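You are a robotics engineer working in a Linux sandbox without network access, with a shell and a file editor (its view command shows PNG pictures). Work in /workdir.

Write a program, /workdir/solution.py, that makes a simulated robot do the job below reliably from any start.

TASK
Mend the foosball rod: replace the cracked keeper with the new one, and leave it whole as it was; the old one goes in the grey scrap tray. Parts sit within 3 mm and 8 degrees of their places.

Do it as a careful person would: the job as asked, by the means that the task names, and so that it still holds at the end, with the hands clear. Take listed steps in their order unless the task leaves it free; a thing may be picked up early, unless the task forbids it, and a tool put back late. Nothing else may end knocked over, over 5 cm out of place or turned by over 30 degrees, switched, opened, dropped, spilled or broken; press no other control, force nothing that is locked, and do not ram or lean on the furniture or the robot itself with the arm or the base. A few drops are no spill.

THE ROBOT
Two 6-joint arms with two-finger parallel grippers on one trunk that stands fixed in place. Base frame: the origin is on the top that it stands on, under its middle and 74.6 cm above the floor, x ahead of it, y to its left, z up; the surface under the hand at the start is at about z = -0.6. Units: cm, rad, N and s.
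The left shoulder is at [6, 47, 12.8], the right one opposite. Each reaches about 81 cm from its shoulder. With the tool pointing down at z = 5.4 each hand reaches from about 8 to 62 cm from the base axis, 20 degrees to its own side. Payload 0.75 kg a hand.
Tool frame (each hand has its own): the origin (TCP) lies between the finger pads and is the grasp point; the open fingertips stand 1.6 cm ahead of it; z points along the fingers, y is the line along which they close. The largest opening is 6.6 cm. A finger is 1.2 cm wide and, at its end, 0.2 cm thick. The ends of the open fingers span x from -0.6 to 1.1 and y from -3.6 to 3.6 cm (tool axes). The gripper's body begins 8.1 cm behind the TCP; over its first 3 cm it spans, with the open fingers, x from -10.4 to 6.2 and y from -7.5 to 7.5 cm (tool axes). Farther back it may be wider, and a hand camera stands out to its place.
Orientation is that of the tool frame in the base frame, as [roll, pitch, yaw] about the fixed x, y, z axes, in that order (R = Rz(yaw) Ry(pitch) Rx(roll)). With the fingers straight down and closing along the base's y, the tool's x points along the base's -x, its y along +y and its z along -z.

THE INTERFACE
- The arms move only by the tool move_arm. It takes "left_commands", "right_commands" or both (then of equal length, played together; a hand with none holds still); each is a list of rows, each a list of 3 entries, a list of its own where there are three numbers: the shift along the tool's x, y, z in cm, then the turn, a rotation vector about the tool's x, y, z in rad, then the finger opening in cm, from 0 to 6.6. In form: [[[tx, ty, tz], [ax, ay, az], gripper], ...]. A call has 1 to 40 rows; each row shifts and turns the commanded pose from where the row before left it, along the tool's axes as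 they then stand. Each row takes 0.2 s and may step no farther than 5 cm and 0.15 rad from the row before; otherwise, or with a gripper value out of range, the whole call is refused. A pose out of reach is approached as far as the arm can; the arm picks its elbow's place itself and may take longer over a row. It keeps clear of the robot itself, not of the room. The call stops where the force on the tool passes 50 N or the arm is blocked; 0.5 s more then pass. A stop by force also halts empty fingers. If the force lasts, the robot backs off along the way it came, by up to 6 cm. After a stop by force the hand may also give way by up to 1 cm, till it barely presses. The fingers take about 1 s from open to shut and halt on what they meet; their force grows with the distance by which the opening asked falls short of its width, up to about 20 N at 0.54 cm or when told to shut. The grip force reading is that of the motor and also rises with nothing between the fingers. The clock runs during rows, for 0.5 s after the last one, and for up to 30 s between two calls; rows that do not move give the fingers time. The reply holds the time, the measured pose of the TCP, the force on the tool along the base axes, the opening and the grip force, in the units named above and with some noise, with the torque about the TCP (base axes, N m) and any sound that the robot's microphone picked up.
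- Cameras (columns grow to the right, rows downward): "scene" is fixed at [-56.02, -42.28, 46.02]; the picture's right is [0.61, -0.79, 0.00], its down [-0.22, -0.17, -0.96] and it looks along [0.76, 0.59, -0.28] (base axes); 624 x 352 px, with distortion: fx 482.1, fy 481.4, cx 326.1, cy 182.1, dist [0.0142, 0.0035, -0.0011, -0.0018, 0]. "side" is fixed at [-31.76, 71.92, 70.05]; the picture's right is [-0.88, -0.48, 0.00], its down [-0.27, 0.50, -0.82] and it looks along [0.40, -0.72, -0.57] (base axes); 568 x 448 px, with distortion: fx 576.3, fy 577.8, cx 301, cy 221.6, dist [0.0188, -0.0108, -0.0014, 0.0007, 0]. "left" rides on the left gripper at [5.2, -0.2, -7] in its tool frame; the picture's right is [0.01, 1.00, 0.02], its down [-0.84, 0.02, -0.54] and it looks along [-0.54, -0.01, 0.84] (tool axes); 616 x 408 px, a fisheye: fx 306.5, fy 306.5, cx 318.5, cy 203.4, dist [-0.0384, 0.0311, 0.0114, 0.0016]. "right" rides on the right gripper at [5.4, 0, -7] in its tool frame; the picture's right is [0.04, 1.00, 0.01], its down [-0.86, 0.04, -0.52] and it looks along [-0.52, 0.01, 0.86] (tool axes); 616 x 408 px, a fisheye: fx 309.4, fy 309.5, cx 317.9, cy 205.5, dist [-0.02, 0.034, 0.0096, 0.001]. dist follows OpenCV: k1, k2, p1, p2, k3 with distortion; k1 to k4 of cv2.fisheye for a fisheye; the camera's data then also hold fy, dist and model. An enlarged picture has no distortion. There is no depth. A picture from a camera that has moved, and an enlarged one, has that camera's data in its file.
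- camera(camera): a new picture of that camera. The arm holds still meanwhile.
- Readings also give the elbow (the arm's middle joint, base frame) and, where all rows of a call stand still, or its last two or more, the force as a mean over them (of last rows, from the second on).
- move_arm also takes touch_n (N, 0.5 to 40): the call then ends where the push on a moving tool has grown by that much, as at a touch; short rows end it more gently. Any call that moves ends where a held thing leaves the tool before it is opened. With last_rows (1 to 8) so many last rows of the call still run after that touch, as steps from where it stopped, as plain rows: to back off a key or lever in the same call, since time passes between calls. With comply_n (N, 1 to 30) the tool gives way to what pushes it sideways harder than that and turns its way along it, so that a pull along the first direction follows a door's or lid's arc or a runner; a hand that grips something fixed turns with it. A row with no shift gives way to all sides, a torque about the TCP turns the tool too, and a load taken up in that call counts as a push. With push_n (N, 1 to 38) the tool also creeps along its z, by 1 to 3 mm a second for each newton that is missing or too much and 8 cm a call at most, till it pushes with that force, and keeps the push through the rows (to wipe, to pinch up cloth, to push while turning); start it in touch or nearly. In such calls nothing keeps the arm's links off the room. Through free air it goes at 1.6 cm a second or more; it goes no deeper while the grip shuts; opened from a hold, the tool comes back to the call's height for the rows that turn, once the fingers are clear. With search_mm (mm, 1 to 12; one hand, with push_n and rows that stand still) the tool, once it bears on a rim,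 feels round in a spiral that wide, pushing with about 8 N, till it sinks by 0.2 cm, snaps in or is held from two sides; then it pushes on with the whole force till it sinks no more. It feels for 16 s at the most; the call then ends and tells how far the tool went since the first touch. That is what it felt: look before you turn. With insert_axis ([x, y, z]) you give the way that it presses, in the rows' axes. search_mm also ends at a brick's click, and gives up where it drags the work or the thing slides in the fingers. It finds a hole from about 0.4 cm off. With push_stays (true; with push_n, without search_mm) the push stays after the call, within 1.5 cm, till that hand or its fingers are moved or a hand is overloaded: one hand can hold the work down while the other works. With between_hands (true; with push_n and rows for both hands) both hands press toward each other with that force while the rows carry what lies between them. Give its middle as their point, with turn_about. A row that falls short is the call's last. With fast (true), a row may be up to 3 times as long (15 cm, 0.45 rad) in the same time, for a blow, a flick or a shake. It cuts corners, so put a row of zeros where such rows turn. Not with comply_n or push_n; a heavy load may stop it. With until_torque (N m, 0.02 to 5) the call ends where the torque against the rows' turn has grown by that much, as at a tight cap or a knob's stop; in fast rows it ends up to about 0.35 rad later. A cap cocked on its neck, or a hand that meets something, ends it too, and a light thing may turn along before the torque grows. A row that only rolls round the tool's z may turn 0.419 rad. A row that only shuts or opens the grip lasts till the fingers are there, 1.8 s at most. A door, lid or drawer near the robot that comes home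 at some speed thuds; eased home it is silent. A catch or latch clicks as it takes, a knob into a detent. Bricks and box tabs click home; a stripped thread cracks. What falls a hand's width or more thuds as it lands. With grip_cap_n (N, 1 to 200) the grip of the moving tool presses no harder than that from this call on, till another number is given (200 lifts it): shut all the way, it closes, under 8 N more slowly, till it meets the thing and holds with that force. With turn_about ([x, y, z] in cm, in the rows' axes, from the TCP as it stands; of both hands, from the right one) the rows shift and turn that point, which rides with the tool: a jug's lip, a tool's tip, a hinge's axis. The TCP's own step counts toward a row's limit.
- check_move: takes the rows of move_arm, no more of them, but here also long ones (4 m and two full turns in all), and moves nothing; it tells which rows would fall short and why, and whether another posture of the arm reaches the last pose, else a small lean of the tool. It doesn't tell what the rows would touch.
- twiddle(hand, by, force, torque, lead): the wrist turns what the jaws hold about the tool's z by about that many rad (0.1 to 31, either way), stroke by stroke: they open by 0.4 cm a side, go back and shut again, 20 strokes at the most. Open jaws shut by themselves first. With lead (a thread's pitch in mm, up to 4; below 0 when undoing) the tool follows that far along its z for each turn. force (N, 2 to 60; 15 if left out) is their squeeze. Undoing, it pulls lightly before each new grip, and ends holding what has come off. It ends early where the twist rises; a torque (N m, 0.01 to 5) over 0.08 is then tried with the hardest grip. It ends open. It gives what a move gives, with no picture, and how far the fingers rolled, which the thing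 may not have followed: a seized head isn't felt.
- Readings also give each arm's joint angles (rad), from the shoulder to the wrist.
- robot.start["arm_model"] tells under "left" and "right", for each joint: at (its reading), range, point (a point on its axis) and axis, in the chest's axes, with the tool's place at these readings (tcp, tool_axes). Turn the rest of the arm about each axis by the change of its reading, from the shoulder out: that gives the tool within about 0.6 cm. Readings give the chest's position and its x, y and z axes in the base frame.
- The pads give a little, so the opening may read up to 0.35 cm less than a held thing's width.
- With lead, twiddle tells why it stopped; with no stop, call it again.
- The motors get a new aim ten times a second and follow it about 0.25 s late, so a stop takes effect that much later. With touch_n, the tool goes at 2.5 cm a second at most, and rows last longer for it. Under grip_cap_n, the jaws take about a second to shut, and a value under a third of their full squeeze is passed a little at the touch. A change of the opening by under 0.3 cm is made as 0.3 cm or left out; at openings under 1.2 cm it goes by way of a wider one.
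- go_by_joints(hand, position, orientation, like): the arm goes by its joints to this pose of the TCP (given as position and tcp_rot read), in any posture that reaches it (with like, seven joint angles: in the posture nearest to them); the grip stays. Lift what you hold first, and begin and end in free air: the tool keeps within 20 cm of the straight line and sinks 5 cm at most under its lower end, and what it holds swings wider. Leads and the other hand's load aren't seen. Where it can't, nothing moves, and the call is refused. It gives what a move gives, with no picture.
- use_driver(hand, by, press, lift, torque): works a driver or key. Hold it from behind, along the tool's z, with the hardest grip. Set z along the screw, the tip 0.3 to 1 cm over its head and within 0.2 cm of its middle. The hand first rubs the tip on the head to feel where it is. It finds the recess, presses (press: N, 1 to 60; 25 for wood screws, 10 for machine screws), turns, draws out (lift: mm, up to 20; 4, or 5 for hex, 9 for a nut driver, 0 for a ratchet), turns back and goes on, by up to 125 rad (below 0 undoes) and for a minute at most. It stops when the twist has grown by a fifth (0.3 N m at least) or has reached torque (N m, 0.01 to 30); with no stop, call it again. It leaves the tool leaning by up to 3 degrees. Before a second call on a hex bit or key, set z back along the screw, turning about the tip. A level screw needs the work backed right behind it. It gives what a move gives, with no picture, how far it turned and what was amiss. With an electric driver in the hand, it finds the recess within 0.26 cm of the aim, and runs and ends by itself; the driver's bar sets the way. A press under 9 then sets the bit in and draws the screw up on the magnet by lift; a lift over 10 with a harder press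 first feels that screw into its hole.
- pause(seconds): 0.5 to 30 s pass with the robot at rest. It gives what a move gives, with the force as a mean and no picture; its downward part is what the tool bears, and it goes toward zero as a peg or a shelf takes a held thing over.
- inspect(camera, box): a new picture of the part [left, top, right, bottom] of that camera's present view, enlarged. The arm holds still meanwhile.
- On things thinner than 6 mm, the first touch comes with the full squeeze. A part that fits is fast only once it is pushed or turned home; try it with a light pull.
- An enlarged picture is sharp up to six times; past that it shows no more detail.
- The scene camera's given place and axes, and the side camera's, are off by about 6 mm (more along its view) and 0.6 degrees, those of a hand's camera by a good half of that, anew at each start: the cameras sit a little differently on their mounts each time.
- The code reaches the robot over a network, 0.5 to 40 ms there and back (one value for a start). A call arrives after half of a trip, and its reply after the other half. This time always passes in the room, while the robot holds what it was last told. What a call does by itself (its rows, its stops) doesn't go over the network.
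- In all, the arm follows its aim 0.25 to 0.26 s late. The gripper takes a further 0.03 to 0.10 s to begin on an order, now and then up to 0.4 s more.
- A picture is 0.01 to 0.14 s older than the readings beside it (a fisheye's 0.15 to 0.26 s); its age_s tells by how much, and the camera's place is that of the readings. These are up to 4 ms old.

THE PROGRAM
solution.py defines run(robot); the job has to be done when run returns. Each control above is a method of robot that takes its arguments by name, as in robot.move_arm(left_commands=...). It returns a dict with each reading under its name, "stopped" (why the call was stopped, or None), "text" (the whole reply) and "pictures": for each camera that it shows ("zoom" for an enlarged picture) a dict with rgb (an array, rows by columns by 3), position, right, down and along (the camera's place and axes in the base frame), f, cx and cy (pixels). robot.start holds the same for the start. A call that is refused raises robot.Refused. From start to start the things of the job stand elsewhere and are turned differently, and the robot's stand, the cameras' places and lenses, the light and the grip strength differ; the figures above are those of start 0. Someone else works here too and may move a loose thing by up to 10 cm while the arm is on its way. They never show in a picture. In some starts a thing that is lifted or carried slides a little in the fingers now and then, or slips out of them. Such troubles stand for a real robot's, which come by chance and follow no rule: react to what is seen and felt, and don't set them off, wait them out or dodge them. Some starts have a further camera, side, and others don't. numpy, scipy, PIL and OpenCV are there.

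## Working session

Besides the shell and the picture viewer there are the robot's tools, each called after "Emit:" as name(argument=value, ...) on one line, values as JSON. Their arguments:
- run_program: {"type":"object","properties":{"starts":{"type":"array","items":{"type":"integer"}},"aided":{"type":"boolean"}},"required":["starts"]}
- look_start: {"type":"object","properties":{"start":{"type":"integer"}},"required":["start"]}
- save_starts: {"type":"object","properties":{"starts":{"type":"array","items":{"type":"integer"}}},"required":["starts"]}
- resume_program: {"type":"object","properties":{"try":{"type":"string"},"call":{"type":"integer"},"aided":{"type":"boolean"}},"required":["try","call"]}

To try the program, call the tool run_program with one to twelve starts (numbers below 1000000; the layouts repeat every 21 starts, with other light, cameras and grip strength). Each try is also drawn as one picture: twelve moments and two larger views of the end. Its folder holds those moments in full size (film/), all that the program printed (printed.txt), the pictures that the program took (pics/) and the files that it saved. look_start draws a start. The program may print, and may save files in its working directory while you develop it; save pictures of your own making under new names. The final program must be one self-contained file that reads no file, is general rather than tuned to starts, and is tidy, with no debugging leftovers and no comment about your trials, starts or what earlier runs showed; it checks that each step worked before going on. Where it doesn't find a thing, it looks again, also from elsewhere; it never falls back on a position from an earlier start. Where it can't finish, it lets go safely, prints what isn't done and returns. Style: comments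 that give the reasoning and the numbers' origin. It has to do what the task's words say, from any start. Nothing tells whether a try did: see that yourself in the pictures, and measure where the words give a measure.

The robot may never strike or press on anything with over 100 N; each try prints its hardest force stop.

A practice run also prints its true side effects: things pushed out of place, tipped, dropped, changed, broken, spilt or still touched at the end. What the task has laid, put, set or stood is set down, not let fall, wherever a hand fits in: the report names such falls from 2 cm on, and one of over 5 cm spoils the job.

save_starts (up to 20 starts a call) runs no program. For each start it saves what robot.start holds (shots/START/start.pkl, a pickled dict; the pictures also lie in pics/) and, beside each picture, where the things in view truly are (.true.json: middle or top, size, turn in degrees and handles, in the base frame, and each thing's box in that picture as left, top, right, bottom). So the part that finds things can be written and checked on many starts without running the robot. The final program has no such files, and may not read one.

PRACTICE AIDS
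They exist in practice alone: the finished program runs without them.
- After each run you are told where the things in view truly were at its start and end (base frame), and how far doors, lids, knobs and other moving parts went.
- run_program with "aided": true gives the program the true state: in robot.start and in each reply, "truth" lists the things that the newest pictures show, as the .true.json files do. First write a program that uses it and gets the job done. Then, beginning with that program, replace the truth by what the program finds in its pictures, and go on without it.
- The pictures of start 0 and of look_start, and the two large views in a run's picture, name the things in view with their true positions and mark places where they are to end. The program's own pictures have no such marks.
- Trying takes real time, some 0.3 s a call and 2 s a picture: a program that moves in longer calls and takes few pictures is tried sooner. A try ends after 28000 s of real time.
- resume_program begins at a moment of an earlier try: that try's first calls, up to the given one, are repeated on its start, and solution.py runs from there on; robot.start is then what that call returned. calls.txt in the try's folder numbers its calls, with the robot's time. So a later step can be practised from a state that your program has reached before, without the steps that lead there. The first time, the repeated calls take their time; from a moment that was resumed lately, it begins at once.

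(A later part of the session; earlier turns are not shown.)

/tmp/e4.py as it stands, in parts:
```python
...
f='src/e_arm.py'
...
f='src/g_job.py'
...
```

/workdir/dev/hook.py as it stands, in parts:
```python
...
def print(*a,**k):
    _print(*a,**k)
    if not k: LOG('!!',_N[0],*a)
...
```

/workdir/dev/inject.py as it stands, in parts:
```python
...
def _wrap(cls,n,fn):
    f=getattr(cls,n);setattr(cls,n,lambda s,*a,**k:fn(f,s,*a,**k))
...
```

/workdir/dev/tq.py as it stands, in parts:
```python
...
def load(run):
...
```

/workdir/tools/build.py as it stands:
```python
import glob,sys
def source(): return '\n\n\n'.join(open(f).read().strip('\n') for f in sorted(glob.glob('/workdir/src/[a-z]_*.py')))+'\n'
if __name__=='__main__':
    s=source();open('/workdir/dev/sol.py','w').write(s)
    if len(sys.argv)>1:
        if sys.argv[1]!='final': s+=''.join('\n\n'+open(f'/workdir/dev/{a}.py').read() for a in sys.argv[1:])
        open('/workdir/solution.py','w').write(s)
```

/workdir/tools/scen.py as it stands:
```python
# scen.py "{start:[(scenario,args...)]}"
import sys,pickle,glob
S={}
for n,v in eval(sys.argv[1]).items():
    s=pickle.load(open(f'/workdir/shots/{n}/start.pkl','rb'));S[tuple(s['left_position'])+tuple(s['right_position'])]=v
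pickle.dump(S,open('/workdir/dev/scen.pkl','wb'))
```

```bash
cd /workdir && sed -n 300,390p src/g_job.py; cat src/e_arm.py
```

```text
        spots = spots[(off_rod > (7 if name in ("old", "new") else 5))
                      & ((np.abs(spots[:, 0]) > 9) | (spots[:, 1] > 0))
                      & (apply(self.world.place("stand"), spots)[:, 0] > -1)]
        for other in set(self.world.bodies()) & {"post", "tray", *PARTS} - {name}:
            apart = length(spots[:, :2] - self.at(other)[:2, 3])
            spots = spots[apart > (8 if other in PARTS else 12)]
        rests = PARTS[name].rests[0]
        hands = shift(spots * (1, 1, 0) + rests[0, :3, 3] + Z)[:, None] @ turns(Z, (0, 90, 180, 270))
        merits = arm.merit(hands @ spin(np.pi * X), [name], 4).clip(0, 0.6).mean(1)
        spots, merits = spots[merits > 0.05], merits[merits > 0.05]
        if not len(spots):
            raise Setback(f"there is no place to put the {TITLES[name]} down")
        cost = self.eyes.clutter(spots, self.cameras(arm))
        cost = cost.clip(1.5 * cost.min()) + 0.01 * length(spots[:, :2] - wish) - 0.3 * merits
        chosen = []
        for spot in spots[np.argsort(cost)][np.sort(cost) < cost.min() + 0.25]:
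            if all(length(spot - other) > 2.5 for other in chosen):
                chosen.append(spot)
        return combined(shift(np.array(chosen[:6]) * (1, 1, 0)), rests)

    def set_down(self, arm, height):
        """Lowers the hand till what it holds is borne, which should be with the tool at
        this height, and only then lets go. Friction alone reads as up to 7 N."""
        arm.slide(-Z, arm.tool[2, 3] - height + 1, 9)
        if arm.tool[2, 3] > height + 1.5:
            arm.barred.append(arm.tool)
            raise Setback(f"the {TITLES[arm.held]} doesn't get down to its place")
        self.let_go(arm)

    def park(self, arm, places):
        """Sets the held part down in the best of these poses, turning it little."""
        name = arm.held
        grasp = self.world.place(arm.hand, name)
        rests = combined(places, PARTS[name].alike)
        for height in 0.4, 1.2:  # the fingers may reach past a small part and touch down first
            places = shift(height * Z) @ rests
            merits = arm.merit(places @ grasp, (), arm.gap + 1.5, (name, inv(grasp)))
            if merits.max() > 0:
                break
        else:
            raise Setback(f"there is no place to put the {TITLES[name]} down")
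        turn = length(offset(self.at(name), places)[:, 3:])
        goal = places[(merits * (np.linspace(1, 0.95, len(merits)) - 0.1 * turn)).argmax()]
        self.carry(arm, shift(2.5 * Z) @ goal)
        tool = goal @ self.world.place(arm.hand, name)
        arm.settle(tool, 0.2)
        self.set_down(arm, tool[2, 3] - height)

    def shift_aside(self, arm, name):
        """Takes a loose part and puts it down in a free place, the right way up."""
        places = self.free_places(arm, name)
        grasps, merits = self.reachable(arm, name, PARTS[name].holds)
        there = [arm.merit(shift(0.4 * Z) @ combined(places, PARTS[name].alike, grasp), [name],
                           self.width(name, grasp) + 1.5).max() for grasp in grasps]
        if not len(grasps) or np.minimum(merits, there).max() < 0.02:
            raise Setback(f"the {TITLES[name]} can't be taken where it lies")
        self.take(arm, name, grasps[np.minimum(merits, there).argmax()])
        self.lift(arm)
        self.park(arm, places)

    # Taking the rod apart

    def make_room(self, arm, name):
        """Moves any loose part that stands in the way of this one."""
        for other in PARTS:
            if other == name or not self.aside(other) or self.scrapped(other):
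                continue
            if self.stayed(other, self.cameras(self.right)) is False:
                self.find(other, self.cameras(self.right))
            merit = max(self.best_grasp(arm, name, (), False)[1], 0)
            if merit < 0.4 and merit < 0.7 * self.best_grasp(arm, name, [other], False)[1]:
                self.shift_aside(self.right, other)
                self.retire(self.right)

    def take_mounted(self, arm, name, stroke=np.inf):
        grasp, merit = self.best_grasp(arm, name, stroke=stroke)
        if merit < 0:
            raise Setback(f"the {TITLES[name]} can't be taken where it is")
        self.take(arm, name, grasp)

    def take_off(self, arm, name):
        """Draws a part off the rod, or the pin out of it, and keeps it in the hand."""
        part, way = PARTS[name], PARTS[name].seat[:3, 0]
        self.make_room(arm, name)
        self.take_mounted(arm, name)
        if name == "pin":
            self.eyes.landmarks = ["stand"]  # without it the keeper is free to slide and swing
            if self.seat_merits(arm, name, [inv(part.seat) @ arm.tool])[0, :, 0].argmax():
                arm.slide(way, part.stroke / 2 - self.misfit(name)[0], PULL)
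                self.check_hold(arm, [arm.hand])
                if not self.mounted(name, part.bite):
# ---------------------------------------------------------------------------
# Moving. Goals are true poses of the tool in the stand's frame.
# ---------------------------------------------------------------------------

class Setback(Exception):
    """A step didn't work out; it may be tried again."""


class Arm:
    # The joints are springs. These rates (N cm per rad) come from the force read
    # against the command's lead while pressing on something fixed.
    SPRINGS = 100 * np.array([130, 110, 300, 90, 120, 15])

    def __init__(self, robot, world, hand):
        self.robot, self.world, self.hand, self.chain = robot, world, hand, world.chains[hand]
        self.opening = self.gap = 6.6
        self.held = None
        self.force, self.heard = np.zeros(3), ""
        self.lead = np.zeros(6)  # how far each joint's command is ahead of it
        self.barred = []  # poses in which the hand met something

    @property
    def angles(self):
        return self.world.angles[self.hand]

    @property
    def tool(self):
        return self.world.place(self.hand, "stand")

    def posture(self, goals, seed=None):
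        """The readings at which the tool truly stands at these goals."""
        if seed is None:  # elbow up and tool down, as at the start
            seed = self.chain.at * (1, 0, 0, 0, 0, 0) + (0, 0, 1.5, 0, 1.4, 0)
        goals = self.world.place("stand") @ goals @ inv(self.world.frames[self.hand].local)
        return self.chain.solve(goals, seed) - self.world.offsets[self.hand]

    def slack(self, angles):
        """How far friction leaves each joint behind its command, in rad: half of what
        is lost when it turns round. At the shoulder it grows with the load, that is with
        the reach. A tenth less is allowed for, so that the tool doesn't overshoot."""
        tool, joints, _ = self.chain.forward(angles)
        reach = length(((tool[:3, 3] + joints[4]) / 2 - joints[1])[:2])
        return np.array([2, 4 + 0.26 * reach, 5.5, 2, 2, 1.5]) / 1000

    def send(self, aims=(), still=3):
        """One call that takes the command through these postures. Still rows at its
        end let the arm come to rest for the reading, and for the next picture, which is
        a quarter of a second old. False if it was cut short."""
        aims = np.array([self.angles + self.lead, *aims])
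        tools = self.chain.tool(aims)
        motions = [offset(a, b) for a, b in zip(tools, tools[1:])] + [np.zeros(6)] * still
        rows = [[motion[:3].tolist(), motion[3:].tolist(), self.opening] for motion in motions]
        reply = self.robot.move_arm(**{self.hand + "_commands": rows})
        for hand in HANDS:
            self.world.follow(hand, read_tool(reply, hand),
                              np.array(reply[hand + "_joint angles"])[JOINTS])
        self.gap = reply[self.hand + "_finger_gap"]
        self.world.frames[self.hand].shape = hand_shape(round(self.gap, 1))
        force = reply.get(self.hand + "_mean force", reply[self.hand + "_wrist_force"])
        self.force = np.array(force) @ self.world.place("stand")[:3, :3]
        self.heard += reply["text"]
        self.lead = aims[-1] - self.angles
        if reply["stopped"] or "out of reach" in reply["text"]:
            # The command didn't get there; the springs' tension tells where it stayed.
            tool, rates = self.chain.rates(self.angles)
            load = np.array([force, 100 * np.array(reply[self.hand + "_wrist_torque"])])
            self.lead = -(load @ tool[:3, :3]).ravel() @ rates / self.SPRINGS
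            return False
        return True

    def play(self, path):
        """Goes through these postures, a row for each, with each joint's command ahead
        by its slack in the direction in which it is to go. False if it was cut short."""
        for part in np.array_split(path, 1 + len(path) // 36):
            start, before, lead, wanted, aims = self.angles, self.angles, self.lead, self.lead, []
            for angles in part:
                # Steps under 1.5 mrad, a count of the encoder, don't turn a joint round.
                going, slack = np.abs(angles - before) > 0.0015, self.slack(angles)
                wanted = np.where(going, np.sign(angles - before) * slack, wanted)
                before = np.where(going, angles, before)
                lead = wanted.clip(lead - slack, lead + slack)  # all at once, it would jerk
                aims.append(angles + lead)
            if not self.send(aims + [part[-1] + wanted]):
                self.lead = self.lead.clip(-slack, slack)
                return False
            if length(offset(*self.chain.tool(np.array([part[-1], self.angles])))[:3]) > 2.5:
                return False  # twice as far behind as sag explains: something is in the way
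            # A joint that stuck is somewhere within its slack. One that moved trails by
            # just that, and whatever else it lacks is sag, which the next move makes up.
            stuck = np.abs(self.angles - start) < 0.002
            self.lead = np.where(stuck, self.lead.clip(-slack, slack), wanted)
        return True

    def relax(self):
        """Takes the command back to where the tool is, so that it presses no more."""
        slack = self.slack(self.angles) / 2
        self.send(self.angles + np.linspace(self.lead, self.lead.clip(-slack, slack), 5)[1:])

    def slide(self, way, distance, limit, until=None):
        """Moves a guided part this far along a unit vector, and lets the hand give
        way to the guide. Ends early at a force (N, as read) or a sound."""
        start, self.heard, gone, moved, push, stuck = self.tool, "", 0, 0, 0, False
        for _ in range(int(2 * distance) + 20):
            spare, rest = limit + self.force @ way, distance - gone
            if rest <= 0 or spare < 0 or push > limit + 8 or until and until in self.heard:
                break
            # Steps grow while they go through, and shrink toward what is to be met.
            step = min(max(moved, 0) + 0.3, np.clip(rest / 4, 0.3, 1.5), rest + 0.1)
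            # Each starts where the guide has put the tool, so that no side force builds up.
            # More than 4 mm aside is no error of calibration, though, but the arm's sag.
            aside = ((self.tool - start)[:3, 3] - gone * way).clip(-0.4, 0.4)
            goal = self.posture(shift(aside + (gone + step) * way) @ start, self.angles)
            if self.chain.leeway(goal) < 0:
                break
            rates = self.chain.rates(goal + self.world.offsets[self.hand])[1]
            along = np.r_[way @ start[:3, :3], 0, 0, 0]
            tension = along @ rates / self.SPRINGS  # each joint's lead for a newton of push
            free = np.sign(np.linalg.solve(rates, along)) * self.slack(goal)
            # Where it sticks, a rock through the joints' slack lets them yield to the guide.
            rock = (0, -1, -1, 0, 1) if stuck else (1,)
            aims = goal + push * tension + np.outer(rock, free)
            whole = self.send([(self.angles + self.lead + aims[0]) / 2, *aims])
            moved = (self.tool - start)[:3, 3] @ way - gone
            gone, stuck = gone + moved, moved < 0.4 * step
            if stuck and not whole:
                break
            more = 4 if stuck else (step - moved) / (along @ rates @ tension)
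            push = max(push + min(more, 4, limit + 1 + self.force @ way), 0)
        self.relax()

    def line(self, goal, step=1.0):
        """Takes the tool straight to a goal, so many cm a row. False if it was cut short."""
        motion = offset(self.tool, goal)
        count = 2 + int(max(length(motion[:3]) / step, length(motion[3:]) / 0.08))
        path = self.posture(nudged(self.tool, np.linspace(0, motion, count + 1)[1:]), self.angles)
        if not (np.abs(np.diff(path, axis=0, prepend=[self.angles])) < 1).all():
            raise Setback("a place is out of reach")
        return self.play(path)

    def settle(self, goal, within):
        """Goes straight to a goal in free air and corrects by the readings."""
        before = np.inf
        for count in range(8):
            miss = offset(goal, self.tool)
            miss = max(length(miss[:3]), 7 * length(miss[3:]))  # turns count by a keeper's reach
            # Friction reads as up to 7 N upward, and two moves overcome any slack.
            if self.force[2] > 14 and count or count > 2 and miss > max(2 * within, 0.6, 0.7 * before):
                break
            if miss < within * (1 + count // 4) or count == 7:
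                return
            if not self.line(goal):
                break
            before = miss
        self.barred.append(goal)
        self.line(self.tool @ shift(-2 * Z))
        raise Setback("the hand met something")

    def grip(self, opening):
        self.opening = float(opening)
        self.send(still=5)

    def clearance(self, postures, ignore=(), gap=None, load=None, fine=False):
        """For each posture, the least distance (up to 3 cm) from the hand and the
        forearm, and from a load (name, pose in the hand), to everything else. In fine
        moves the fingers' ends are placed three times better than the rest."""
        world, skin = self.world, hand_shape(round(self.gap if gap is None else gap, 1)).skin
        if load:
            skin = np.vstack([skin, apply(load[1], PARTS[load[0]].shape.skin)])
        girth = np.repeat([0, 4.8, 3], [len(skin), 5, 7])  # the forearm is thick at the wrist
        worth = np.r_[np.where(fine & (skin[:, 2] > -2), 3, 1), np.ones(12)]

        def limb(angles):
            tools, joints, _ = self.chain.forward(angles)
            forearm = np.linspace(joints[:, 4], joints[:, 2], 12, axis=1)
            return np.concatenate([apply(tools, skin), forearm], axis=1)
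        points = limb(postures + world.offsets[self.hand])
        room = apply(inv(world.place("stand")), points)[..., 2] - TABLE
        # By check_move, the arm's own pedestal takes up 10.5 cm round its first axis.
        room[:, :-12] = room[:, :-12].clip(
            max=length(points[:, :-12, :2] - self.chain.points[0, :2]) - 10.5)
        others = set(world.bodies()) - {self.hand, self.hand + " forearm", self.held, *ignore}
        # The robot itself keeps the arm half a centimetre off the post. In doing so it
        # goes by the readings, so these must be clear as well as the true pose.
        tests = [(name, points, 0.5 * (name == "post")) for name in others]
        for name, body, grace in tests + [("post", limb(postures), 0)]:
            shape, local = world.frames[name].shape, apply(inv(world.place(name)), body)
            beyond = np.maximum(local - shape.corners.max(0), shape.corners.min(0) - local)
            near = length(beyond.clip(0)) < 3 + girth
            if near.any():
                room[near] = np.min([room[near]] + [solid.distance(local[near]) + grace
                                                    for solid in shape.solids], 0)
        return (worth * (room - girth)).min(1).clip(max=3)

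    def load_room(self, goals, load, ignore):
        """The least distance from a load to the post and to what stands off the rod."""
        world, room = self.world, np.full(len(goals), 3.0)
        for name in set(world.bodies()) & {"post", *PARTS} - {load[0], *ignore}:
            place = world.place(name, "stand")
            if name == "post" or length(place[1:3, 3] - PARTS[name].seat[1:3, 3]) > 0.7:
                points = apply(inv(place) @ goals @ load[1], PARTS[load[0]].shape.skin)
                room = np.min([room] + [solid.distance(points).min(1)
                                        for solid in world.frames[name].shape.solids], 0)
        return room

    def merit(self, goals, ignore=(), gap=None, load=None):
        """How good each tool pose is: clear of things (in cm, up to 1.5), within easy
        reach, and not much tilted. Below 0 it won't do."""
        merits = np.full(goals.shape[:-2], -9.0)
        chosen = goals[..., 2, 2] < -0.3
        if chosen.any():
            postures = self.posture(goals[chosen])
            leeway = self.chain.leeway(postures)
            chosen[chosen] = usable = leeway > 0.06
            if usable.any():
                room = self.clearance(postures[usable], ignore, gap, fine=True).clip(max=1.5)
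                if load:  # it is meant to touch the rod, or the table, but nothing loose
                    room = np.minimum(room, self.load_room(goals[chosen], load, ignore))
                ease = (ramp(leeway[usable], -0.2, 0.35) * (0.6 - 0.4 * goals[chosen][:, 2, 2])
                        * (0.9 - 0.1 * postures[usable, 1]))  # leaning out, the shoulder sticks more
                for barred in self.barred:
                    miss = offset(barred, goals[chosen])
                    ease *= np.where(length(miss[:, :3]) + 10 * length(miss[:, 3:]) < 4, 0.2, 1)
                merits[chosen] = np.minimum(room, room * ease)
        return merits

    def spaced(self, corners):
        """Postures along straight lines between these, a row apart, easing in and out."""
        fine = np.vstack([np.linspace(a, b, 20) for a, b in zip(corners, corners[1:])])
        tools = self.chain.tool(fine)
        steps = offset(tools[:-1], tools[1:])
        # Down among the things it goes slower, since a stop by force comes 0.25 s late.
        pace = np.interp(tools[1:, 2, 3], (14, 22), (1.2, 2))
        rows = np.maximum(length(steps[:, :3]) / pace, length(steps[:, 3:]) / 0.075)
        rows = np.cumsum(np.r_[0, rows])
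        marks = rows[-1] * (1 - np.cos(np.linspace(0, np.pi, int(rows[-1]) + 3)[1:])) / 2
        return np.column_stack([np.interp(marks, rows, joint) for joint in fine.T])

    def way_out(self, angles, load):
        """From a tight place, the posture 3 cm on in the direction with the most room."""
        if self.clearance(angles[None], load=load)[0] > 1.5:
            return angles
        steps = shift(3 * BOUNDS[BOUNDS[:, 2] >= 0])
        options = self.chain.solve(steps @ self.chain.tool(angles), angles)
        options = np.vstack([angles, options[self.chain.leeway(options) > 0.02]])
        room = sum(self.clearance(angles + share * (options - angles), load=load) / share
                   for share in (0.2, 0.5, 1))
        return options[room.argmax()]

    def travel(self, goal):
        """Goes to a goal by the joints, over or round whatever is in the way."""
        ends = np.array([self.angles, self.posture(goal)])
        if self.chain.leeway(ends[1]) <= 0:
            raise Setback("a place is out of reach")
        load = self.held and (self.held, self.world.place(self.held, self.hand))
        room, places = self.clearance(ends, load=load), self.chain.tool(ends)[:, :3, 3]
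        gates = np.array([self.way_out(angles, load) for angles in ends])

        def route(corners):
            path = self.spaced([ends[0], gates[0], *corners, gates[1], ends[1]])
            # 2 cm of room are wanted, but near the ends only what there is.
            away = length(self.chain.tool(path)[:, None, :3, 3] - places)
            lack = (room - 0.3 + 0.1 * away).min(1).clip(max=2) - self.clearance(path, load=load)
            return SimpleNamespace(corners=corners, path=path, lack=lack.clip(0))
        best = route(gates)
        for attempt in range(1, 200):  # over ever higher lifts, then variations of the best
            if not best.lack.any():
                break
            corners = best.corners + RANDOM.normal(0, RANDOM.uniform(0.03, 0.25), (2, 6))
            if attempt < 6:
                vias = shift(3 * attempt * Z) @ self.chain.tool(gates)
                vias[:, 2, 3] = vias[:, 2, 3].clip(max=28)  # higher, the wrist can't point down
                corners = self.chain.solve(vias, gates)
            if (self.chain.leeway(corners) > 0.02).all():
                best = min(best, route(corners), key=lambda way: way.lack @ way.lack)
        if best.lack.max() > 1:
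            raise Setback("no free way for the arm")
        if not self.play(best.path):
            raise Setback("the arm was stopped on its way")
```

```bash
cd /workdir && cat src/a_geom.py src/b_things.py
```

```text
import functools
import itertools
from types import SimpleNamespace

import cv2
import numpy as np
from scipy.spatial import ConvexHull
from scipy.spatial.transform import Rotation

X, Y, Z = np.eye(3)
DEG = np.pi / 180


# ---------------------------------------------------------------------------
# Poses are 4 x 4 matrices; small motions are 6-vectors (shift in cm, turn in
# rad). These helpers also take stacks of them.
# ---------------------------------------------------------------------------

def pose(axes=np.eye(3), place=(0, 0, 0)):
    result = np.zeros(np.broadcast_shapes(np.shape(axes)[:-2], np.shape(place)[:-1]) + (4, 4))
    result[..., :3, :3], result[..., :3, 3], result[..., 3, 3] = axes, place, 1
    return result


def shift(place):
    return pose(place=place)


def spin(vector):
    axes = Rotation.from_rotvec(np.array(vector, float).reshape(-1, 3)).as_matrix()
    return pose(axes.reshape(np.shape(vector) + (3,)))


def inv(frame):
    return np.linalg.inv(frame)


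def apply(frame, points):
    return np.atleast_2d(points) @ frame[..., :3, :3].swapaxes(-1, -2) + frame[..., None, :3, 3]


def nudged(frame, motion):
    """The frame after a motion given in its own axes."""
    return frame @ shift(motion[..., :3]) @ spin(motion[..., 3:])


def offset(frame, other):
    """The motion, in the frame's own axes, that takes it to the other."""
    step = inv(frame) @ other
    turn = Rotation.from_matrix(step[..., :3, :3].reshape(-1, 3, 3)).as_rotvec()
    return np.concatenate([step[..., :3, 3], turn.reshape(step.shape[:-2] + (3,))], axis=-1)


def adjoint(frame):
    """Maps a small motion in the frame's axes to the same motion in its parent's."""
    result = np.zeros((6, 6))
    result[:3, :3] = result[3:, 3:] = frame[:3, :3]
    result[:3, 3:] = np.cross(frame[:3, 3], frame[:3, :3].T).T
    return result


def length(vectors):
    return np.sqrt(np.einsum("...i,...i", vectors, vectors))


def unit(vectors):
    return vectors / (length(vectors)[..., None] + 1e-12)


# ---------------------------------------------------------------------------
# Shapes: unions of convex solids. Their edges are matched to the pictures, and
# the arms keep clear of them.
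# ---------------------------------------------------------------------------

BOUNDS = unit(np.array([d for d in itertools.product((-1., 0., 1.), repeat=3) if any(d)]))


class Solid:
    """The convex hull of some points, in one colour (None: it isn't matched)."""

    def __init__(self, points, colour=None):
        hull = ConvexHull(points)
        self.colour = colour
        self.corners, self.facets = hull.points[hull.vertices], hull.points[hull.simplices]
        self.middle = (self.corners.min(0) + self.corners.max(0)) / 2
        self.radius = length(self.corners - self.middle).max()
        self.planes = np.unique(hull.equations.round(6), axis=0)
        few = self.planes[:, :3] if len(self.planes) < len(BOUNDS) else BOUNDS
        self.normals = np.unique(np.vstack([BOUNDS, few]).round(4), axis=0)
        self.bounds = (self.corners @ self.normals.T).max(0)
        face, side = np.nonzero(hull.neighbors > np.arange(len(hull.neighbors))[:, None])
        # An edge is its two ends and the normals of the two faces that meet there.
        edges = np.stack([hull.points[hull.simplices[face, (side + 1) % 3]],
                          hull.points[hull.simplices[face, (side + 2) % 3]],
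                          hull.equations[face, :3],
                          hull.equations[hull.neighbors[face, side], :3]], axis=1)
        self.edges = edges[length(edges[:, 2] - edges[:, 3]) > 1e-4]

    def entry(self, eye, rays):
        """How far each unit ray from the eye runs before it enters (inf: it misses)."""
        result = np.full(len(rays), np.inf)
        way = self.middle - eye
        near = way @ way - (rays @ way) ** 2 < self.radius ** 2
        if near.any():
            # Shrunk by 0.04 mm, so that a solid doesn't hide its own outline.
            height = self.planes[:, :3] @ eye + self.planes[:, 3] + 0.004
            rate = rays[near] @ self.planes[:, :3].T + 1e-12
            first = np.where(rate < 0, -height / rate, -np.inf).max(1)
            last = np.where(rate > 0, -height / rate, np.inf).min(1)
            result[near] = np.where((first < last) & (first > 0), first, np.inf)
        return result

    def distance(self, points):
        """A lower bound on the points' distance from the solid; below 0 inside."""
        return (points @ self.normals.T - self.bounds).max(-1)


def block(xs, ys, zs, colour=None, cut=0.0, bevel=0.0):
    """A box with its upright edges cut off and its top and bottom bevelled."""
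    points = []
    for z, inset in (zs[0], bevel), (zs[0] + bevel, 0), (zs[1] - bevel, 0), (zs[1], bevel):
        corner = max(cut - 0.59 * inset, 0)  # 0.59 = 2 - sqrt(2), for a cut at 45 degrees
        for x, sx in (xs[0] + inset, 1), (xs[1] - inset, -1):
            for y, sy in (ys[0] + inset, 1), (ys[1] - inset, -1):
                points += [(x + sx * corner, y, z), (x, y + sy * corner, z)]
    return Solid(points, colour)


def ring(axis, height, radius, sides=36, middle=(0, 0, 0)):
    angles = np.arange(sides)[:, None] * 2 * np.pi / sides
    across = np.cos(angles) * np.roll(axis, 1) + np.sin(angles) * np.roll(axis, 2)
    return np.asarray(middle) + height * axis + radius * across


def turned(axis, profile, colour=None, sides=36, middle=(0, 0, 0)):
    """A solid of revolution; the profile lists (height, radius)."""
    return Solid(np.vstack([ring(axis, h, r, sides, middle) for h, r in profile]), colour)


def ball(middle, radius, colour):
    angles = np.linspace(0.1, np.pi - 0.1, 14)
    return turned(Z, zip(radius * np.cos(angles), radius * np.sin(angles)), colour, 24, middle)


def rim(points, normal):
    """A closed line on a face, such as a hole's mouth, in the form of edges."""
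    normals = np.tile(normal, (len(points), 1))
    return np.stack([points, np.roll(points, 1, axis=0), normals, normals], axis=1)


class Shape:
    """A body's form: true to 0.2 mm, or only to a millimetre or two if it is rough."""

    def __init__(self, solids, rims=(), rough=False):
        self.solids, self.rough = solids, rough
        drawn = [s for s in solids if s.colour]
        self.edges = np.concatenate([np.zeros((0, 4, 3))] + [s.edges for s in drawn] + list(rims))
        self.colours = np.array([s.colour for s in drawn for _ in s.edges]
                                + [PLAIN for line in rims for _ in line], int)
        self.middles = np.array([s.middle for s in drawn for _ in s.edges]
                                + [line[:, 0].mean(0) for line in rims for _ in line])
        # Facets of round parts meet at under 20 degrees and draw no line; rims do.
        bend = length(self.edges[:, 2] - self.edges[:, 3])
        self.sharp = (bend > 20 * DEG) | (bend == 0)
        self.corners = np.vstack([s.corners for s in solids])

    def skin(self):
        """Points to test for clearance: 0.8 cm apart on the edges, and on the faces
        still so close that the rod, 1.6 cm thick, can't pass between them."""
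        def thinned(points, cell):
            points = points[np.argsort(-length(points - points.mean(0)))]
            return points[np.unique((points / cell).round(), axis=0, return_index=True)[1]]
        shares = np.array([(a, b, 12 - a - b) for a in range(1, 11) for b in range(1, 12 - a)]) / 12
        edges = np.vstack([np.linspace(a, b, 2 + int(length(a - b)))
                           for solid in self.solids for a, b in solid.edges[:, :2]])
        faces = np.vstack([(shares @ solid.facets).reshape(-1, 3) for solid in self.solids])
        edges, faces = thinned(edges, 0.8), thinned(faces, 1.3)
        return np.vstack([edges, faces[length(faces[:, None] - edges).min(1) > 0.8]])
# ---------------------------------------------------------------------------
# The things. Sizes are in cm, measured on enlarged pictures from several sides.
# The stand's frame lies on the rod's axis in the middle of the keeper's seat,
# with x toward the bumper, y the way the pin goes in, and z up.
# ---------------------------------------------------------------------------

PLAIN, RED, FADED, YELLOW, BLUE, BLACK, PALE = range(1, 8)
TABLE = -10.0
ROD_END = 12.9


def keeper_shape(shirt):
    """Origin in the middle of the bore, which runs along x; z points to the head."""
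    return Shape(
        [block((-1.8, 1.8), (-1.4, 1.4), (-2.65, 1.95), shirt, 0.3, 0.3),
         turned(Z, [(1.95, 0.6), (2.6, 0.6)], shirt, 24),
         ball((0, 0, 3.34), 1.15, shirt),
         block((-1.4, 1.4), (-1.05, 1.05), (-4.6, -2.68), PALE, 0.3, 0.25),
         turned(Z, [(-7.25, 0.62), (-4.6, 0.62)], shirt, 24, (-0.55, 0, 0)),
         turned(Z, [(-7.25, 0.62), (-4.6, 0.62)], shirt, 24, (0.55, 0, 0)),
         block((-1.2, 1.2), (-1.0, 1.0), (-8.65, -7.25), BLACK, 0.2, 0.2)],
        [rim(ring(X, side * 1.8, 0.84), side * X) for side in (-1, 1)]
        + [rim(ring(Y, side * 1.4, 0.43), side * Y) for side in (-1, 1)])


def tray_shape(long, wide):
    """Origin on the table under its middle; x runs along it. Its size varies."""
    x, y, z, wall = 8.6 * long, 6.05 * wide, 3.55, 0.3
    return Shape([block((-x, x), sorted((s * y, s * (y - wall))), (0, z), PALE) for s in (-1, 1)]
                 + [block(sorted((s * x, s * (x - wall))), (-y, y), (0, z), PALE) for s in (-1, 1)]
                 + [block((wall - x, x - wall), (wall - y, y - wall), (0, 0.4))], rough=True)


@functools.lru_cache(maxsize=None)
def hand_shape(gap):
    """The gripper in tool axes. Only the fingers' ends are matched to pictures."""
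    def finger(side, sections, colour=None):
        return Solid([(x, side * (gap / 2 + y), z) for z, xs, ys in sections
                      for x in xs for y in ys], colour)
    end = [(1.6, (-0.17, 0.85), (0.02, 0.18)), (-3.2, (-1.8, 1.8), (0.45, 2.3))]
    # The root overlaps the end, and so hides the seam between them.
    root = [(-2.9, (-1.8, 1.8), (0.4, 2.3)), (-5.5, (-2.7, 2.5), (0.4, 2.6)),
            (-8.1, (-2.2, 2.2), (0.4, 2.6))]
    return Shape([finger(side, end, BLACK) for side in (-1, 1)]
                 + [finger(side, root) for side in (-1, 1)]
                 + [block((-2.8, 2.8), (-7.5, 7.5), (-11.3, -8.1)),  # rail
                    block((-10.4, -3), (-2.4, 2.4), (-15, -9.8)),  # housing on its back
                    block((3, 6.2), (-1.2, 1.2), (-9.5, -7.6)),  # camera
                    block((-3, 3), (-3, 3), (-22.5, -11.3))])  # motors, up to the wrist


STAND = Shape([
    block((-20.45, -9.5), (-5.0, 5.0), (-10, -9.4), BLUE, 0.3),  # plate
    block((-17.15, -12.85), (-1.8, 1.8), (-9.8, -1.65), BLUE, 0.3, 0.3),  # column
    block((-17.5, -12.5), (-2.6, 2.6), (-1.95, -0.1), BLUE, 0.3, 0.3),  # clamp
    block((-17.5, -12.5), (-2.6, 2.6), (0.1, 1.95), BLUE, 0.3, 0.3),
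    turned(X, [(-4.6, 1.29), (-4.4, 1.49), (-2.03, 1.49), (-1.83, 1.29)], BLACK),  # collar
    turned(X, [(-24, 0.79), (ROD_END, 0.79)]),  # the rod mirrors the room and has no sure edge
    turned(X, [(-34, 1.9), (-23, 1.9)], sides=12)])  # handle
# The pin's origin is in the middle of its head, the bumper's in its own middle;
# both go home along their own -x, as the keeper does.
PIN = Shape([turned(X, [(-0.8, 0.84), (-0.69, 0.95), (0.69, 0.95), (0.8, 0.84)], YELLOW, 8),
             turned(X, [(-1.3, 0.39), (-0.8, 0.39)], PLAIN, 24),
             turned(X, [(-3.5, 0.13), (-2.9, 0.3), (-0.8, 0.3)], PLAIN, 24)])
BUMPER, REVERSED_BUMPER = (
    Shape([turned(axis, [(-1.69, 1.59), (1.44, 1.59), (1.69, 1.34)], BLACK)],
          [rim(ring(axis, -1.69, 1.05), -axis)]) for axis in (X, -X))
# The robot's own post, in the base frame: foot, collar, hub, and a pole that leans back.
# The sizes are those at which check_move says that the hand would meet it.
POST = Shape([turned(Z, [(-1, 5.1), (5.7, 5.1)], sides=16),
              turned(Z, [(5.7, 3.55), (8.8, 3.55)], sides=16),
              block((-2.25, 2.25), (-2.25, 2.25), (8.8, 10.3)),
              Solid(np.vstack([ring(Z, z, 1.55, 12, (0.15 - 0.35 * (z - 10), 0, 0))
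                               for z in (10, 45)]))])
# The leaflet is an A3 sheet that leans back; its origin is the middle of its foot.
LEAN = spin(-27 * DEG * X)
LEAFLET = Shape([Solid(apply(LEAN, block((-21, 21), (0, 0.2), (0, 29.7)).corners), PALE)],
                rough=True)
FOREARM = Shape([block((-3.4, 3.4), (-3.4, 3.4), (0, 12)), block((-2, 2), (-2, 2), (12, 32))])


def turns(axis, degrees):
    return spin(np.outer(degrees, axis) * DEG)


def combined(*stacks):
    """Every product of one pose from each stack."""
    return functools.reduce(lambda a, b: (a.reshape(-1, 1, 4, 4) @ b).reshape(-1, 4, 4), stacks)


def grasps(closings, depth):
    """Tool poses in a part's frame: from its +z, tilted about the closing line, with
    the hand either way round. The pads meet the part so far beyond the TCP."""
    return combined(closings, turns(Y, range(-90, 91, 10)), turns(Z, [0, 180]),
                    spin(np.pi * X) @ shift((-0.2, 0, -depth)))


def resting(height, turn, yaws):
    return shift((TABLE + height) * Z) @ turns(Z, yaws) @ turn


def keeper_part(shirt):
    # One that lies on its chest or back is taken by its sides, below the bore, and
    # one that stands in a tight place by its head.
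    closings = np.array([pose(), shift(-1.7 * Z) @ spin(90 * DEG * Z),
                         *shift(3.34 * Z) @ turns(Z, range(0, 180, 30))])
    return SimpleNamespace(
        shape=keeper_shape(shirt), seat=pose(), stroke=ROD_END + 1.8, run_up=1.2, bite=3.0,
        alike=turns(Z, [0, 180]), grasps=grasps(closings[:1], 0.6), holds=grasps(closings, 0.6),
        rests=[resting(8.65, pose(), range(0, 360, 30)),
               resting(1.4, spin(90 * DEG * X), range(0, 360, 12)),
               resting(1.8, spin(90 * DEG * Y), range(0, 360, 12))])


# The pin is held by two of its flats: in the pads' middle, where it can slide a little
# without falling, or, off the table, by their tips.
PIN_GRASPS = np.vstack([grasps(shift(x * X) @ turns(X, np.arange(22.5, 360, 45)), depth)
                        for x, depth in ((0.3, 0.65), (0, 1.05))])
# The pin's head points at the post. Where that leaves the hand too little room, the
# head is raised over the outer half of the stroke, by as much as the tapered tip allows.
RAISED = shift(-0.9 * Y) @ spin(-12 * DEG * X) @ shift(0.9 * Y)
BUMPER_GRASPS = grasps(turns(X, range(0, 360, 30)), 0.5)
# A part has its seat on the stand, the stroke that frees it, the run-up in which it is
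# lined up, the bite from which on it stays by itself, the turns that leave it alike,
# grasps that bear a push and holds that will do to carry it, and its ways to rest on
# the table, the one it is best taken from first.
PARTS = {
    "old": keeper_part(FADED),
    "new": keeper_part(RED),
    "pin": SimpleNamespace(
        shape=PIN, seat=shift(-2.32 * Y) @ spin(-90 * DEG * Z), stroke=2.6, run_up=0.6, bite=1.7,
        alike=turns(X, range(0, 360, 45)), grasps=PIN_GRASPS, holds=PIN_GRASPS,
        rests=[resting(0.88, spin(22.5 * DEG * X), range(0, 360, 20)),
               resting(0.8, spin(90 * DEG * Y), [0, 22])]),
    "bumper": SimpleNamespace(
        shape=BUMPER, seat=shift(12.56 * X), stroke=ROD_END - 10.87, run_up=1.2, bite=1.5,
        alike=turns(X, range(0, 360, 30)), grasps=BUMPER_GRASPS, holds=BUMPER_GRASPS,
        rests=[resting(1.59, pose(), range(0, 360, 20)), resting(1.69, spin(90 * DEG * Y), [0]),
               resting(1.69, spin(-90 * DEG * Y), [0])])}
```

```bash
cd /workdir && export OMP_NUM_THREADS=1 && cat >> dev/inject.py <<'EOF'
def _sc_raised():
    def g(f,s,arm,n,*a,**k):
        r=f(s,arm,n,*a,**k)
        if n=='pin': r[:,0]=np.minimum(r[:,0],r[:,1]-0.01)
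        return r
    _wrap(Job,'seat_merits',g)
EOF
python3 - <<'EOF'
import pickle
for n in (12,33,54,8,29,17,5,26):
    s=pickle.load(open(f'/workdir/shots/{n}/start.pkl','rb'));print(n,s['left_position'],s['right_position'])
EOF
python3 tools/scen.py "{12:[('raised',)],33:[('rightpin',)],54:[],8:[('raised',)],29:[('rightpin',)],17:[('raised',)],5:[('rightpin',)],26:[('raised',)]}"; python3 tools/build.py hook inject
```

```text
12 [28.84, 3.55, 26.57] [30.6, -17.93, 26.57]
33 [28.75, 4.2, 26.56] [30.26, -18.44, 26.6]
54 [28.37, 6.37, 26.64] [34.41, -23.86, 26.62]
8 [27.59, 9.13, 29.95] [32.11, -15.02, 27.09]
29 [33.77, 10.87, 26.93] [33.08, -12.68, 27.04]
17 [30.77, 28.48, 32.95] [28.68, -4.56, 26.52]
5 [33.07, 12.84, 27.17] [31.61, -16.05, 27.17]
26 [32.89, 13.28, 27.17] [30.63, -17.8, 29.26]
```

Emit:
run_program(starts=[12,33,54,8,29,17,5,26], aided=true)

```text
start 12: the program ran to its end; ended at 491 s after 405 calls; force stops 0; side effects: none; picture: runs/029_start12/film.png
truly, at the start (base frame, cm): new keeper middle [11.9, -20.7, 5.7], turned -77.0 degrees; yellow lock pin middle [8.4, -2.2, 9.2], turned -104.0 degrees; black end bumper middle [6.2, -14.6, 9.2], turned 76.0 degrees; cracked keeper middle [9.4, -2.4, 7.1], turned -104.0 degrees; grey scrap tray top [0.2, 17.8, -0.4], turned -97.0 degrees; leaflet middle [36.4, -11.6, 12.5], turned -111.0 degrees; figure holder middle [-0.3, -12.1, 0.9], turned 64.0 degrees; grey scrap tray middle [0.2, 17.8, 1.1], turned -97.0 degrees
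truly, at the end (base frame, cm): new keeper middle [9.2, -2.4, 7.1], turned -104.0 degrees; yellow lock pin middle [8.5, -2.2, 9.2], turned -104.0 degrees; black end bumper middle [6.2, -14.6, 9.2], turned 166.0 degrees; cracked keeper middle [-0.4, 16.0, 1.4], turned -73.0 degrees; grey scrap tray top [0.3, 17.7, -0.4], turned -97.0 degrees; leaflet middle [36.4, -11.6, 12.5], turned -111.0 degrees; figure holder middle [-0.3, -12.1, 0.9], turned 64.0 degrees; grey scrap tray middle [0.3, 17.7, 1.1], turned -97.0 degrees
SCENARIO [('raised',)]
Setback: the lock pin isn't home.
The rod is mended.

start 33: the program ran to its end; ended at 484 s after 449 calls; force stops 0; side effects: none; picture: runs/029_start33/film.png
truly, at the start (base frame, cm): new keeper middle [11.9, -20.7, 5.7], turned -77.0 degrees; yellow lock pin middle [8.4, -2.2, 9.2], turned -104.0 degrees; black end bumper middle [6.2, -14.6, 9.2], turned 76.0 degrees; cracked keeper middle [9.4, -2.4, 7.1], turned -104.0 degrees; grey scrap tray top [0.2, 17.8, -0.4], turned -97.0 degrees; leaflet middle [36.4, -11.6, 12.5], turned -111.0 degrees; figure holder middle [-0.3, -12.1, 0.9], turned 64.0 degrees; grey scrap tray middle [0.2, 17.8, 1.1], turned -97.0 degrees
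truly, at the end (base frame, cm): new keeper middle [11.9, -20.7, 5.7], turned -77.0 degrees; yellow lock pin middle [8.3, -2.1, 9.2], turned -105.0 degrees; black end bumper middle [5.2, -25.5, 0.8], turned 166.0 degrees; cracked keeper middle [9.4, -2.4, 7.1], turned -105.0 degrees; grey scrap tray top [0.2, 17.8, -0.4], turned -97.0 degrees; leaflet middle [36.4, -11.6, 12.5], turned -111.0 degrees; figure holder middle [-0.3, -12.1, 0.9], turned 64.0 degrees; grey scrap tray middle [0.2, 17.8, 1.1], turned -97.0 degrees
SCENARIO [('rightpin',)]
MERIT left 0.13
MERIT right 0.09
Setback: the lock pin didn't come off.
Setback: the lock pin didn't come off.
Setback: the lock pin didn't come off.
Setback: the lock pin didn't come off.
Setback: the lock pin didn't come off.
Setback: the lock pin didn't come off.
Setback: the lock pin didn't come off.
Not done: the cracked keeper isn't in the scrap tray; the new keeper isn't home on the rod; the lock pin isn't home on the rod; the bumper isn't home on the rod.

start 54: the program ran to its end; ended at 633 s after 540 calls; force stops 0; side effects: none; picture: runs/029_start54/film.png
truly, at the start (base frame, cm): new keeper middle [11.9, -20.7, 5.7], turned -77.0 degrees; yellow lock pin middle [8.4, -2.2, 9.2], turned -104.0 degrees; black end bumper middle [6.2, -14.6, 9.2], turned 76.0 degrees; cracked keeper middle [9.4, -2.4, 7.1], turned -104.0 degrees; grey scrap tray top [0.2, 17.8, -0.4], turned -97.0 degrees; leaflet middle [36.4, -11.6, 12.5], turned -111.0 degrees; grey scrap tray middle [0.2, 17.8, 1.1], turned -97.0 degrees; figure holder middle [-0.3, -12.1, 0.9], turned 64.0 degrees
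truly, at the end (base frame, cm): new keeper middle [9.3, -2.4, 7.1], turned -105.0 degrees; yellow lock pin middle [8.5, -2.2, 9.2], turned -105.0 degrees; black end bumper middle [6.2, -14.6, 9.2], turned -14.0 degrees; cracked keeper middle [0.0, 16.7, 1.4], turned 80.0 degrees; grey scrap tray top [0.3, 18.4, -0.4], turned -97.0 degrees; leaflet middle [36.4, -11.6, 12.5], turned -111.0 degrees; figure holder middle [-0.3, -12.1, 0.9], turned 64.0 degrees; grey scrap tray middle [0.3, 18.4, 1.1], turned -97.0 degrees
SCENARIO []
Setback: the lock pin didn't come off.
Setback: the lock pin doesn't go in.
The rod is mended.

start 8: the program ran to its end; ended at 464 s after 389 calls; force stops 0; side effects: none; picture: runs/029_start8/film.png
truly, at the start (base frame, cm): new keeper middle [-0.3, -19.8, 6.2], turned 76.0 degrees; yellow lock pin middle [10.0, -0.9, 9.6], turned -104.0 degrees; black end bumper middle [7.8, -13.3, 9.6], turned 76.0 degrees; cracked keeper middle [10.9, -1.1, 7.5], turned -104.0 degrees; grey scrap tray top [-0.4, 20.3, 0.0], turned -94.0 degrees; leaflet middle [32.0, -9.0, 12.9], turned -88.0 degrees; grey scrap tray middle [-0.4, 20.3, 1.5], turned -94.0 degrees
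truly, at the end (base frame, cm): new keeper middle [10.8, -1.1, 7.5], turned 76.0 degrees; yellow lock pin middle [10.0, -0.9, 9.6], turned -104.0 degrees; black end bumper middle [7.8, -13.3, 9.6], turned -14.0 degrees; cracked keeper middle [-0.5, 19.0, 1.8], turned 91.0 degrees; grey scrap tray top [-0.3, 19.9, 0.0], turned -94.0 degrees; leaflet middle [32.0, -9.0, 12.9], turned -88.0 degrees; grey scrap tray middle [-0.3, 19.9, 1.5], turned -94.0 degrees; figure holder middle [-8.8, -12.1, 1.3], turned -126.0 degrees
SCENARIO [('raised',)]
The rod is mended.

start 29: the program ran to its end; ended at 450 s after 449 calls; force stops 0; side effects: none; picture: runs/029_start29/film.png
truly, at the start (base frame, cm): new keeper middle [-0.3, -19.8, 6.2], turned 76.0 degrees; yellow lock pin middle [10.0, -0.9, 9.6], turned -104.0 degrees; black end bumper middle [7.8, -13.3, 9.6], turned 76.0 degrees; cracked keeper middle [10.9, -1.1, 7.5], turned -104.0 degrees; grey scrap tray top [-0.4, 20.3, 0.0], turned -94.0 degrees; leaflet middle [32.0, -9.1, 12.9], turned -88.0 degrees; grey scrap tray middle [-0.4, 20.3, 1.5], turned -94.0 degrees
truly, at the end (base frame, cm): new keeper middle [-0.3, -19.8, 6.2], turned 76.0 degrees; yellow lock pin middle [9.9, -0.9, 9.6], turned -104.0 degrees; black end bumper middle [7.4, -27.7, 1.2], turned 166.0 degrees; cracked keeper middle [10.9, -1.2, 7.5], turned -104.0 degrees; grey scrap tray top [-0.4, 20.3, 0.0], turned -94.0 degrees; leaflet middle [32.0, -9.1, 12.9], turned -88.0 degrees; grey scrap tray middle [-0.4, 20.3, 1.5], turned -94.0 degrees; figure holder middle [-8.8, -12.0, 1.3], turned -126.0 degrees
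SCENARIO [('rightpin',)]
MERIT left 0.19
MERIT right 0.1
Setback: the lock pin didn't come off.
Setback: the lock pin didn't come off.
Setback: the lock pin didn't come off.
Setback: the lock pin didn't come off.
Setback: the lock pin didn't come off.
Setback: the lock pin didn't come off.
Setback: the lock pin didn't come off.
Not done: the cracked keeper isn't in the scrap tray; the new keeper isn't home on the rod; the lock pin isn't home on the rod; the bumper isn't home on the rod.

start 17: the program ran to its end; ended at 503 s after 417 calls; force stops 0; side effects: none; picture: runs/029_start17/film.png
truly, at the start (base frame, cm): new keeper middle [20.3, 0.2, 5.7], turned 94.0 degrees; yellow lock pin middle [9.8, -0.6, 9.1], turned -100.0 degrees; black end bumper middle [8.6, -13.1, 9.1], turned 80.0 degrees; cracked keeper middle [10.8, -0.8, 7.0], turned -100.0 degrees; grey scrap tray top [-0.4, 20.0, -0.5], turned -105.0 degrees; leaflet middle [38.3, 1.4, 12.4], turned -97.0 degrees; figure holder middle [-4.5, -13.1, 0.8], turned -49.0 degrees
truly, at the end (base frame, cm): new keeper middle [10.7, -0.7, 7.0], turned 80.0 degrees; yellow lock pin middle [9.9, -0.6, 9.1], turned -100.0 degrees; black end bumper middle [8.6, -13.1, 9.1], turned 170.0 degrees; cracked keeper middle [0.0, 18.4, 1.3], turned -82.0 degrees; grey scrap tray top [-0.3, 21.0, -0.5], turned -104.0 degrees; figure holder middle [-4.5, -13.1, 0.8], turned -49.0 degrees; grey scrap tray middle [-0.3, 21.0, 0.9], turned -104.0 degrees; leaflet middle [38.3, 1.4, 12.4], turned -97.0 degrees
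SCENARIO [('raised',)]
Setback: the hand met something.
The rod is mended.

start 5: the program ran to its end; ended at 294 s after 239 calls; force stops 0; side effects: none; picture: runs/029_start5/film.png
truly, at the start (base frame, cm): new keeper middle [19.1, -16.0, 6.3], turned 85.0 degrees; yellow lock pin middle [11.1, -1.9, 9.8], turned -102.0 degrees; black end bumper middle [9.4, -14.4, 9.8], turned 78.0 degrees; cracked keeper middle [12.0, -2.1, 7.6], turned -102.0 degrees; grey scrap tray top [1.9, 18.6, 0.1], turned -121.0 degrees; leaflet middle [39.4, -4.8, 13.0], turned -115.0 degrees; grey scrap tray middle [1.9, 18.6, 1.5], turned -121.0 degrees
truly, at the end (base frame, cm): 
SCENARIO [('rightpin',)]
MERIT left 0.43
MERIT right 0.15
Setback: the lock pin doesn't show where it was.
Setback: the lock pin doesn't show where it was.
Setback: the lock pin doesn't show where it was.
Setback: the lock pin doesn't show where it was.
Setback: the lock pin doesn't show where it was.
Setback: the lock pin doesn't show where it was.
Setback: the lock pin doesn't show where it was.
Not done: the cracked keeper isn't in the scrap tray; the new keeper isn't home on the rod; the bumper isn't home on the rod.

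start 26: the program ran to its end; ended at 490 s after 403 calls; force stops 0; side effects: none; picture: runs/029_start26/film.png
truly, at the start (base frame, cm): new keeper middle [19.1, -16.0, 6.3], turned 85.0 degrees; yellow lock pin middle [11.1, -1.9, 9.8], turned -102.0 degrees; black end bumper middle [9.4, -14.4, 9.8], turned 78.0 degrees; cracked keeper middle [12.0, -2.1, 7.6], turned -102.0 degrees; grey scrap tray top [1.9, 18.6, 0.1], turned -121.0 degrees; leaflet middle [39.4, -4.8, 13.0], turned -115.0 degrees; grey scrap tray middle [1.9, 18.6, 1.5], turned -121.0 degrees
truly, at the end (base frame, cm): 
SCENARIO [('raised',)]
Setback: the bumper doesn't show where it was.
The rod is mended.
```

```bash
cd /workdir && cat tools/lg.sh; for s in 12 33 54 29 17 5 26; do echo == $s; grep '!!' runs/029_start$s/log.txt | head -5; done
```

```text
#!/bin/bash
# lg.sh RUN from to [all]
awk -v a=$2 -v b=$3 '/^[0-9]/{n=$1} n>=a&&n<=b' /workdir/runs/$1/log.txt | { if [ -z "$4" ]; then grep -v "pic \|  #"; else cat; fi; } | sed -E 's/ +/ /g; s/\[ /[/g; s/ \]/]/g; s/\. / /g; s/\.\]/]/g; s/[a-z_]+>([a-z_]+>[a-z_]+)/\1/; s/[a-z_]+>([a-z_]+>[a-z_]+)/\1/' | cut -c1-${W:-150}
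== 12
!! 0 SCENARIO [('raised',)]
!! 309 Setback: the lock pin isn't home.
!! 405 The rod is mended.
== 33
!! 0 SCENARIO [('rightpin',)]
!! 86 MERIT left 0.13
!! 86 MERIT right 0.09
!! 133 Setback: the lock pin didn't come off.
!! 184 Setback: the lock pin didn't come off.
== 54
!! 0 SCENARIO []
!! 138 Setback: the lock pin didn't come off.
!! 425 Setback: the lock pin doesn't go in.
!! 540 The rod is mended.
== 29
!! 0 SCENARIO [('rightpin',)]
!! 86 MERIT left 0.19
!! 86 MERIT right 0.1
!! 131 Setback: the lock pin didn't come off.
!! 183 Setback: the lock pin didn't come off.
== 17
!! 0 SCENARIO [('raised',)]
!! 149 Setback: the hand met something.
!! 417 The rod is mended.
== 5
!! 0 SCENARIO [('rightpin',)]
!! 85 MERIT left 0.43
!! 85 MERIT right 0.15
!! 104 Setback: the lock pin doesn't show where it was.
!! 126 Setback: the lock pin doesn't show where it was.
== 26
!! 0 SCENARIO [('raised',)]
!! 326 Setback: the bumper doesn't show where it was.
!! 403 The rod is mended.
```

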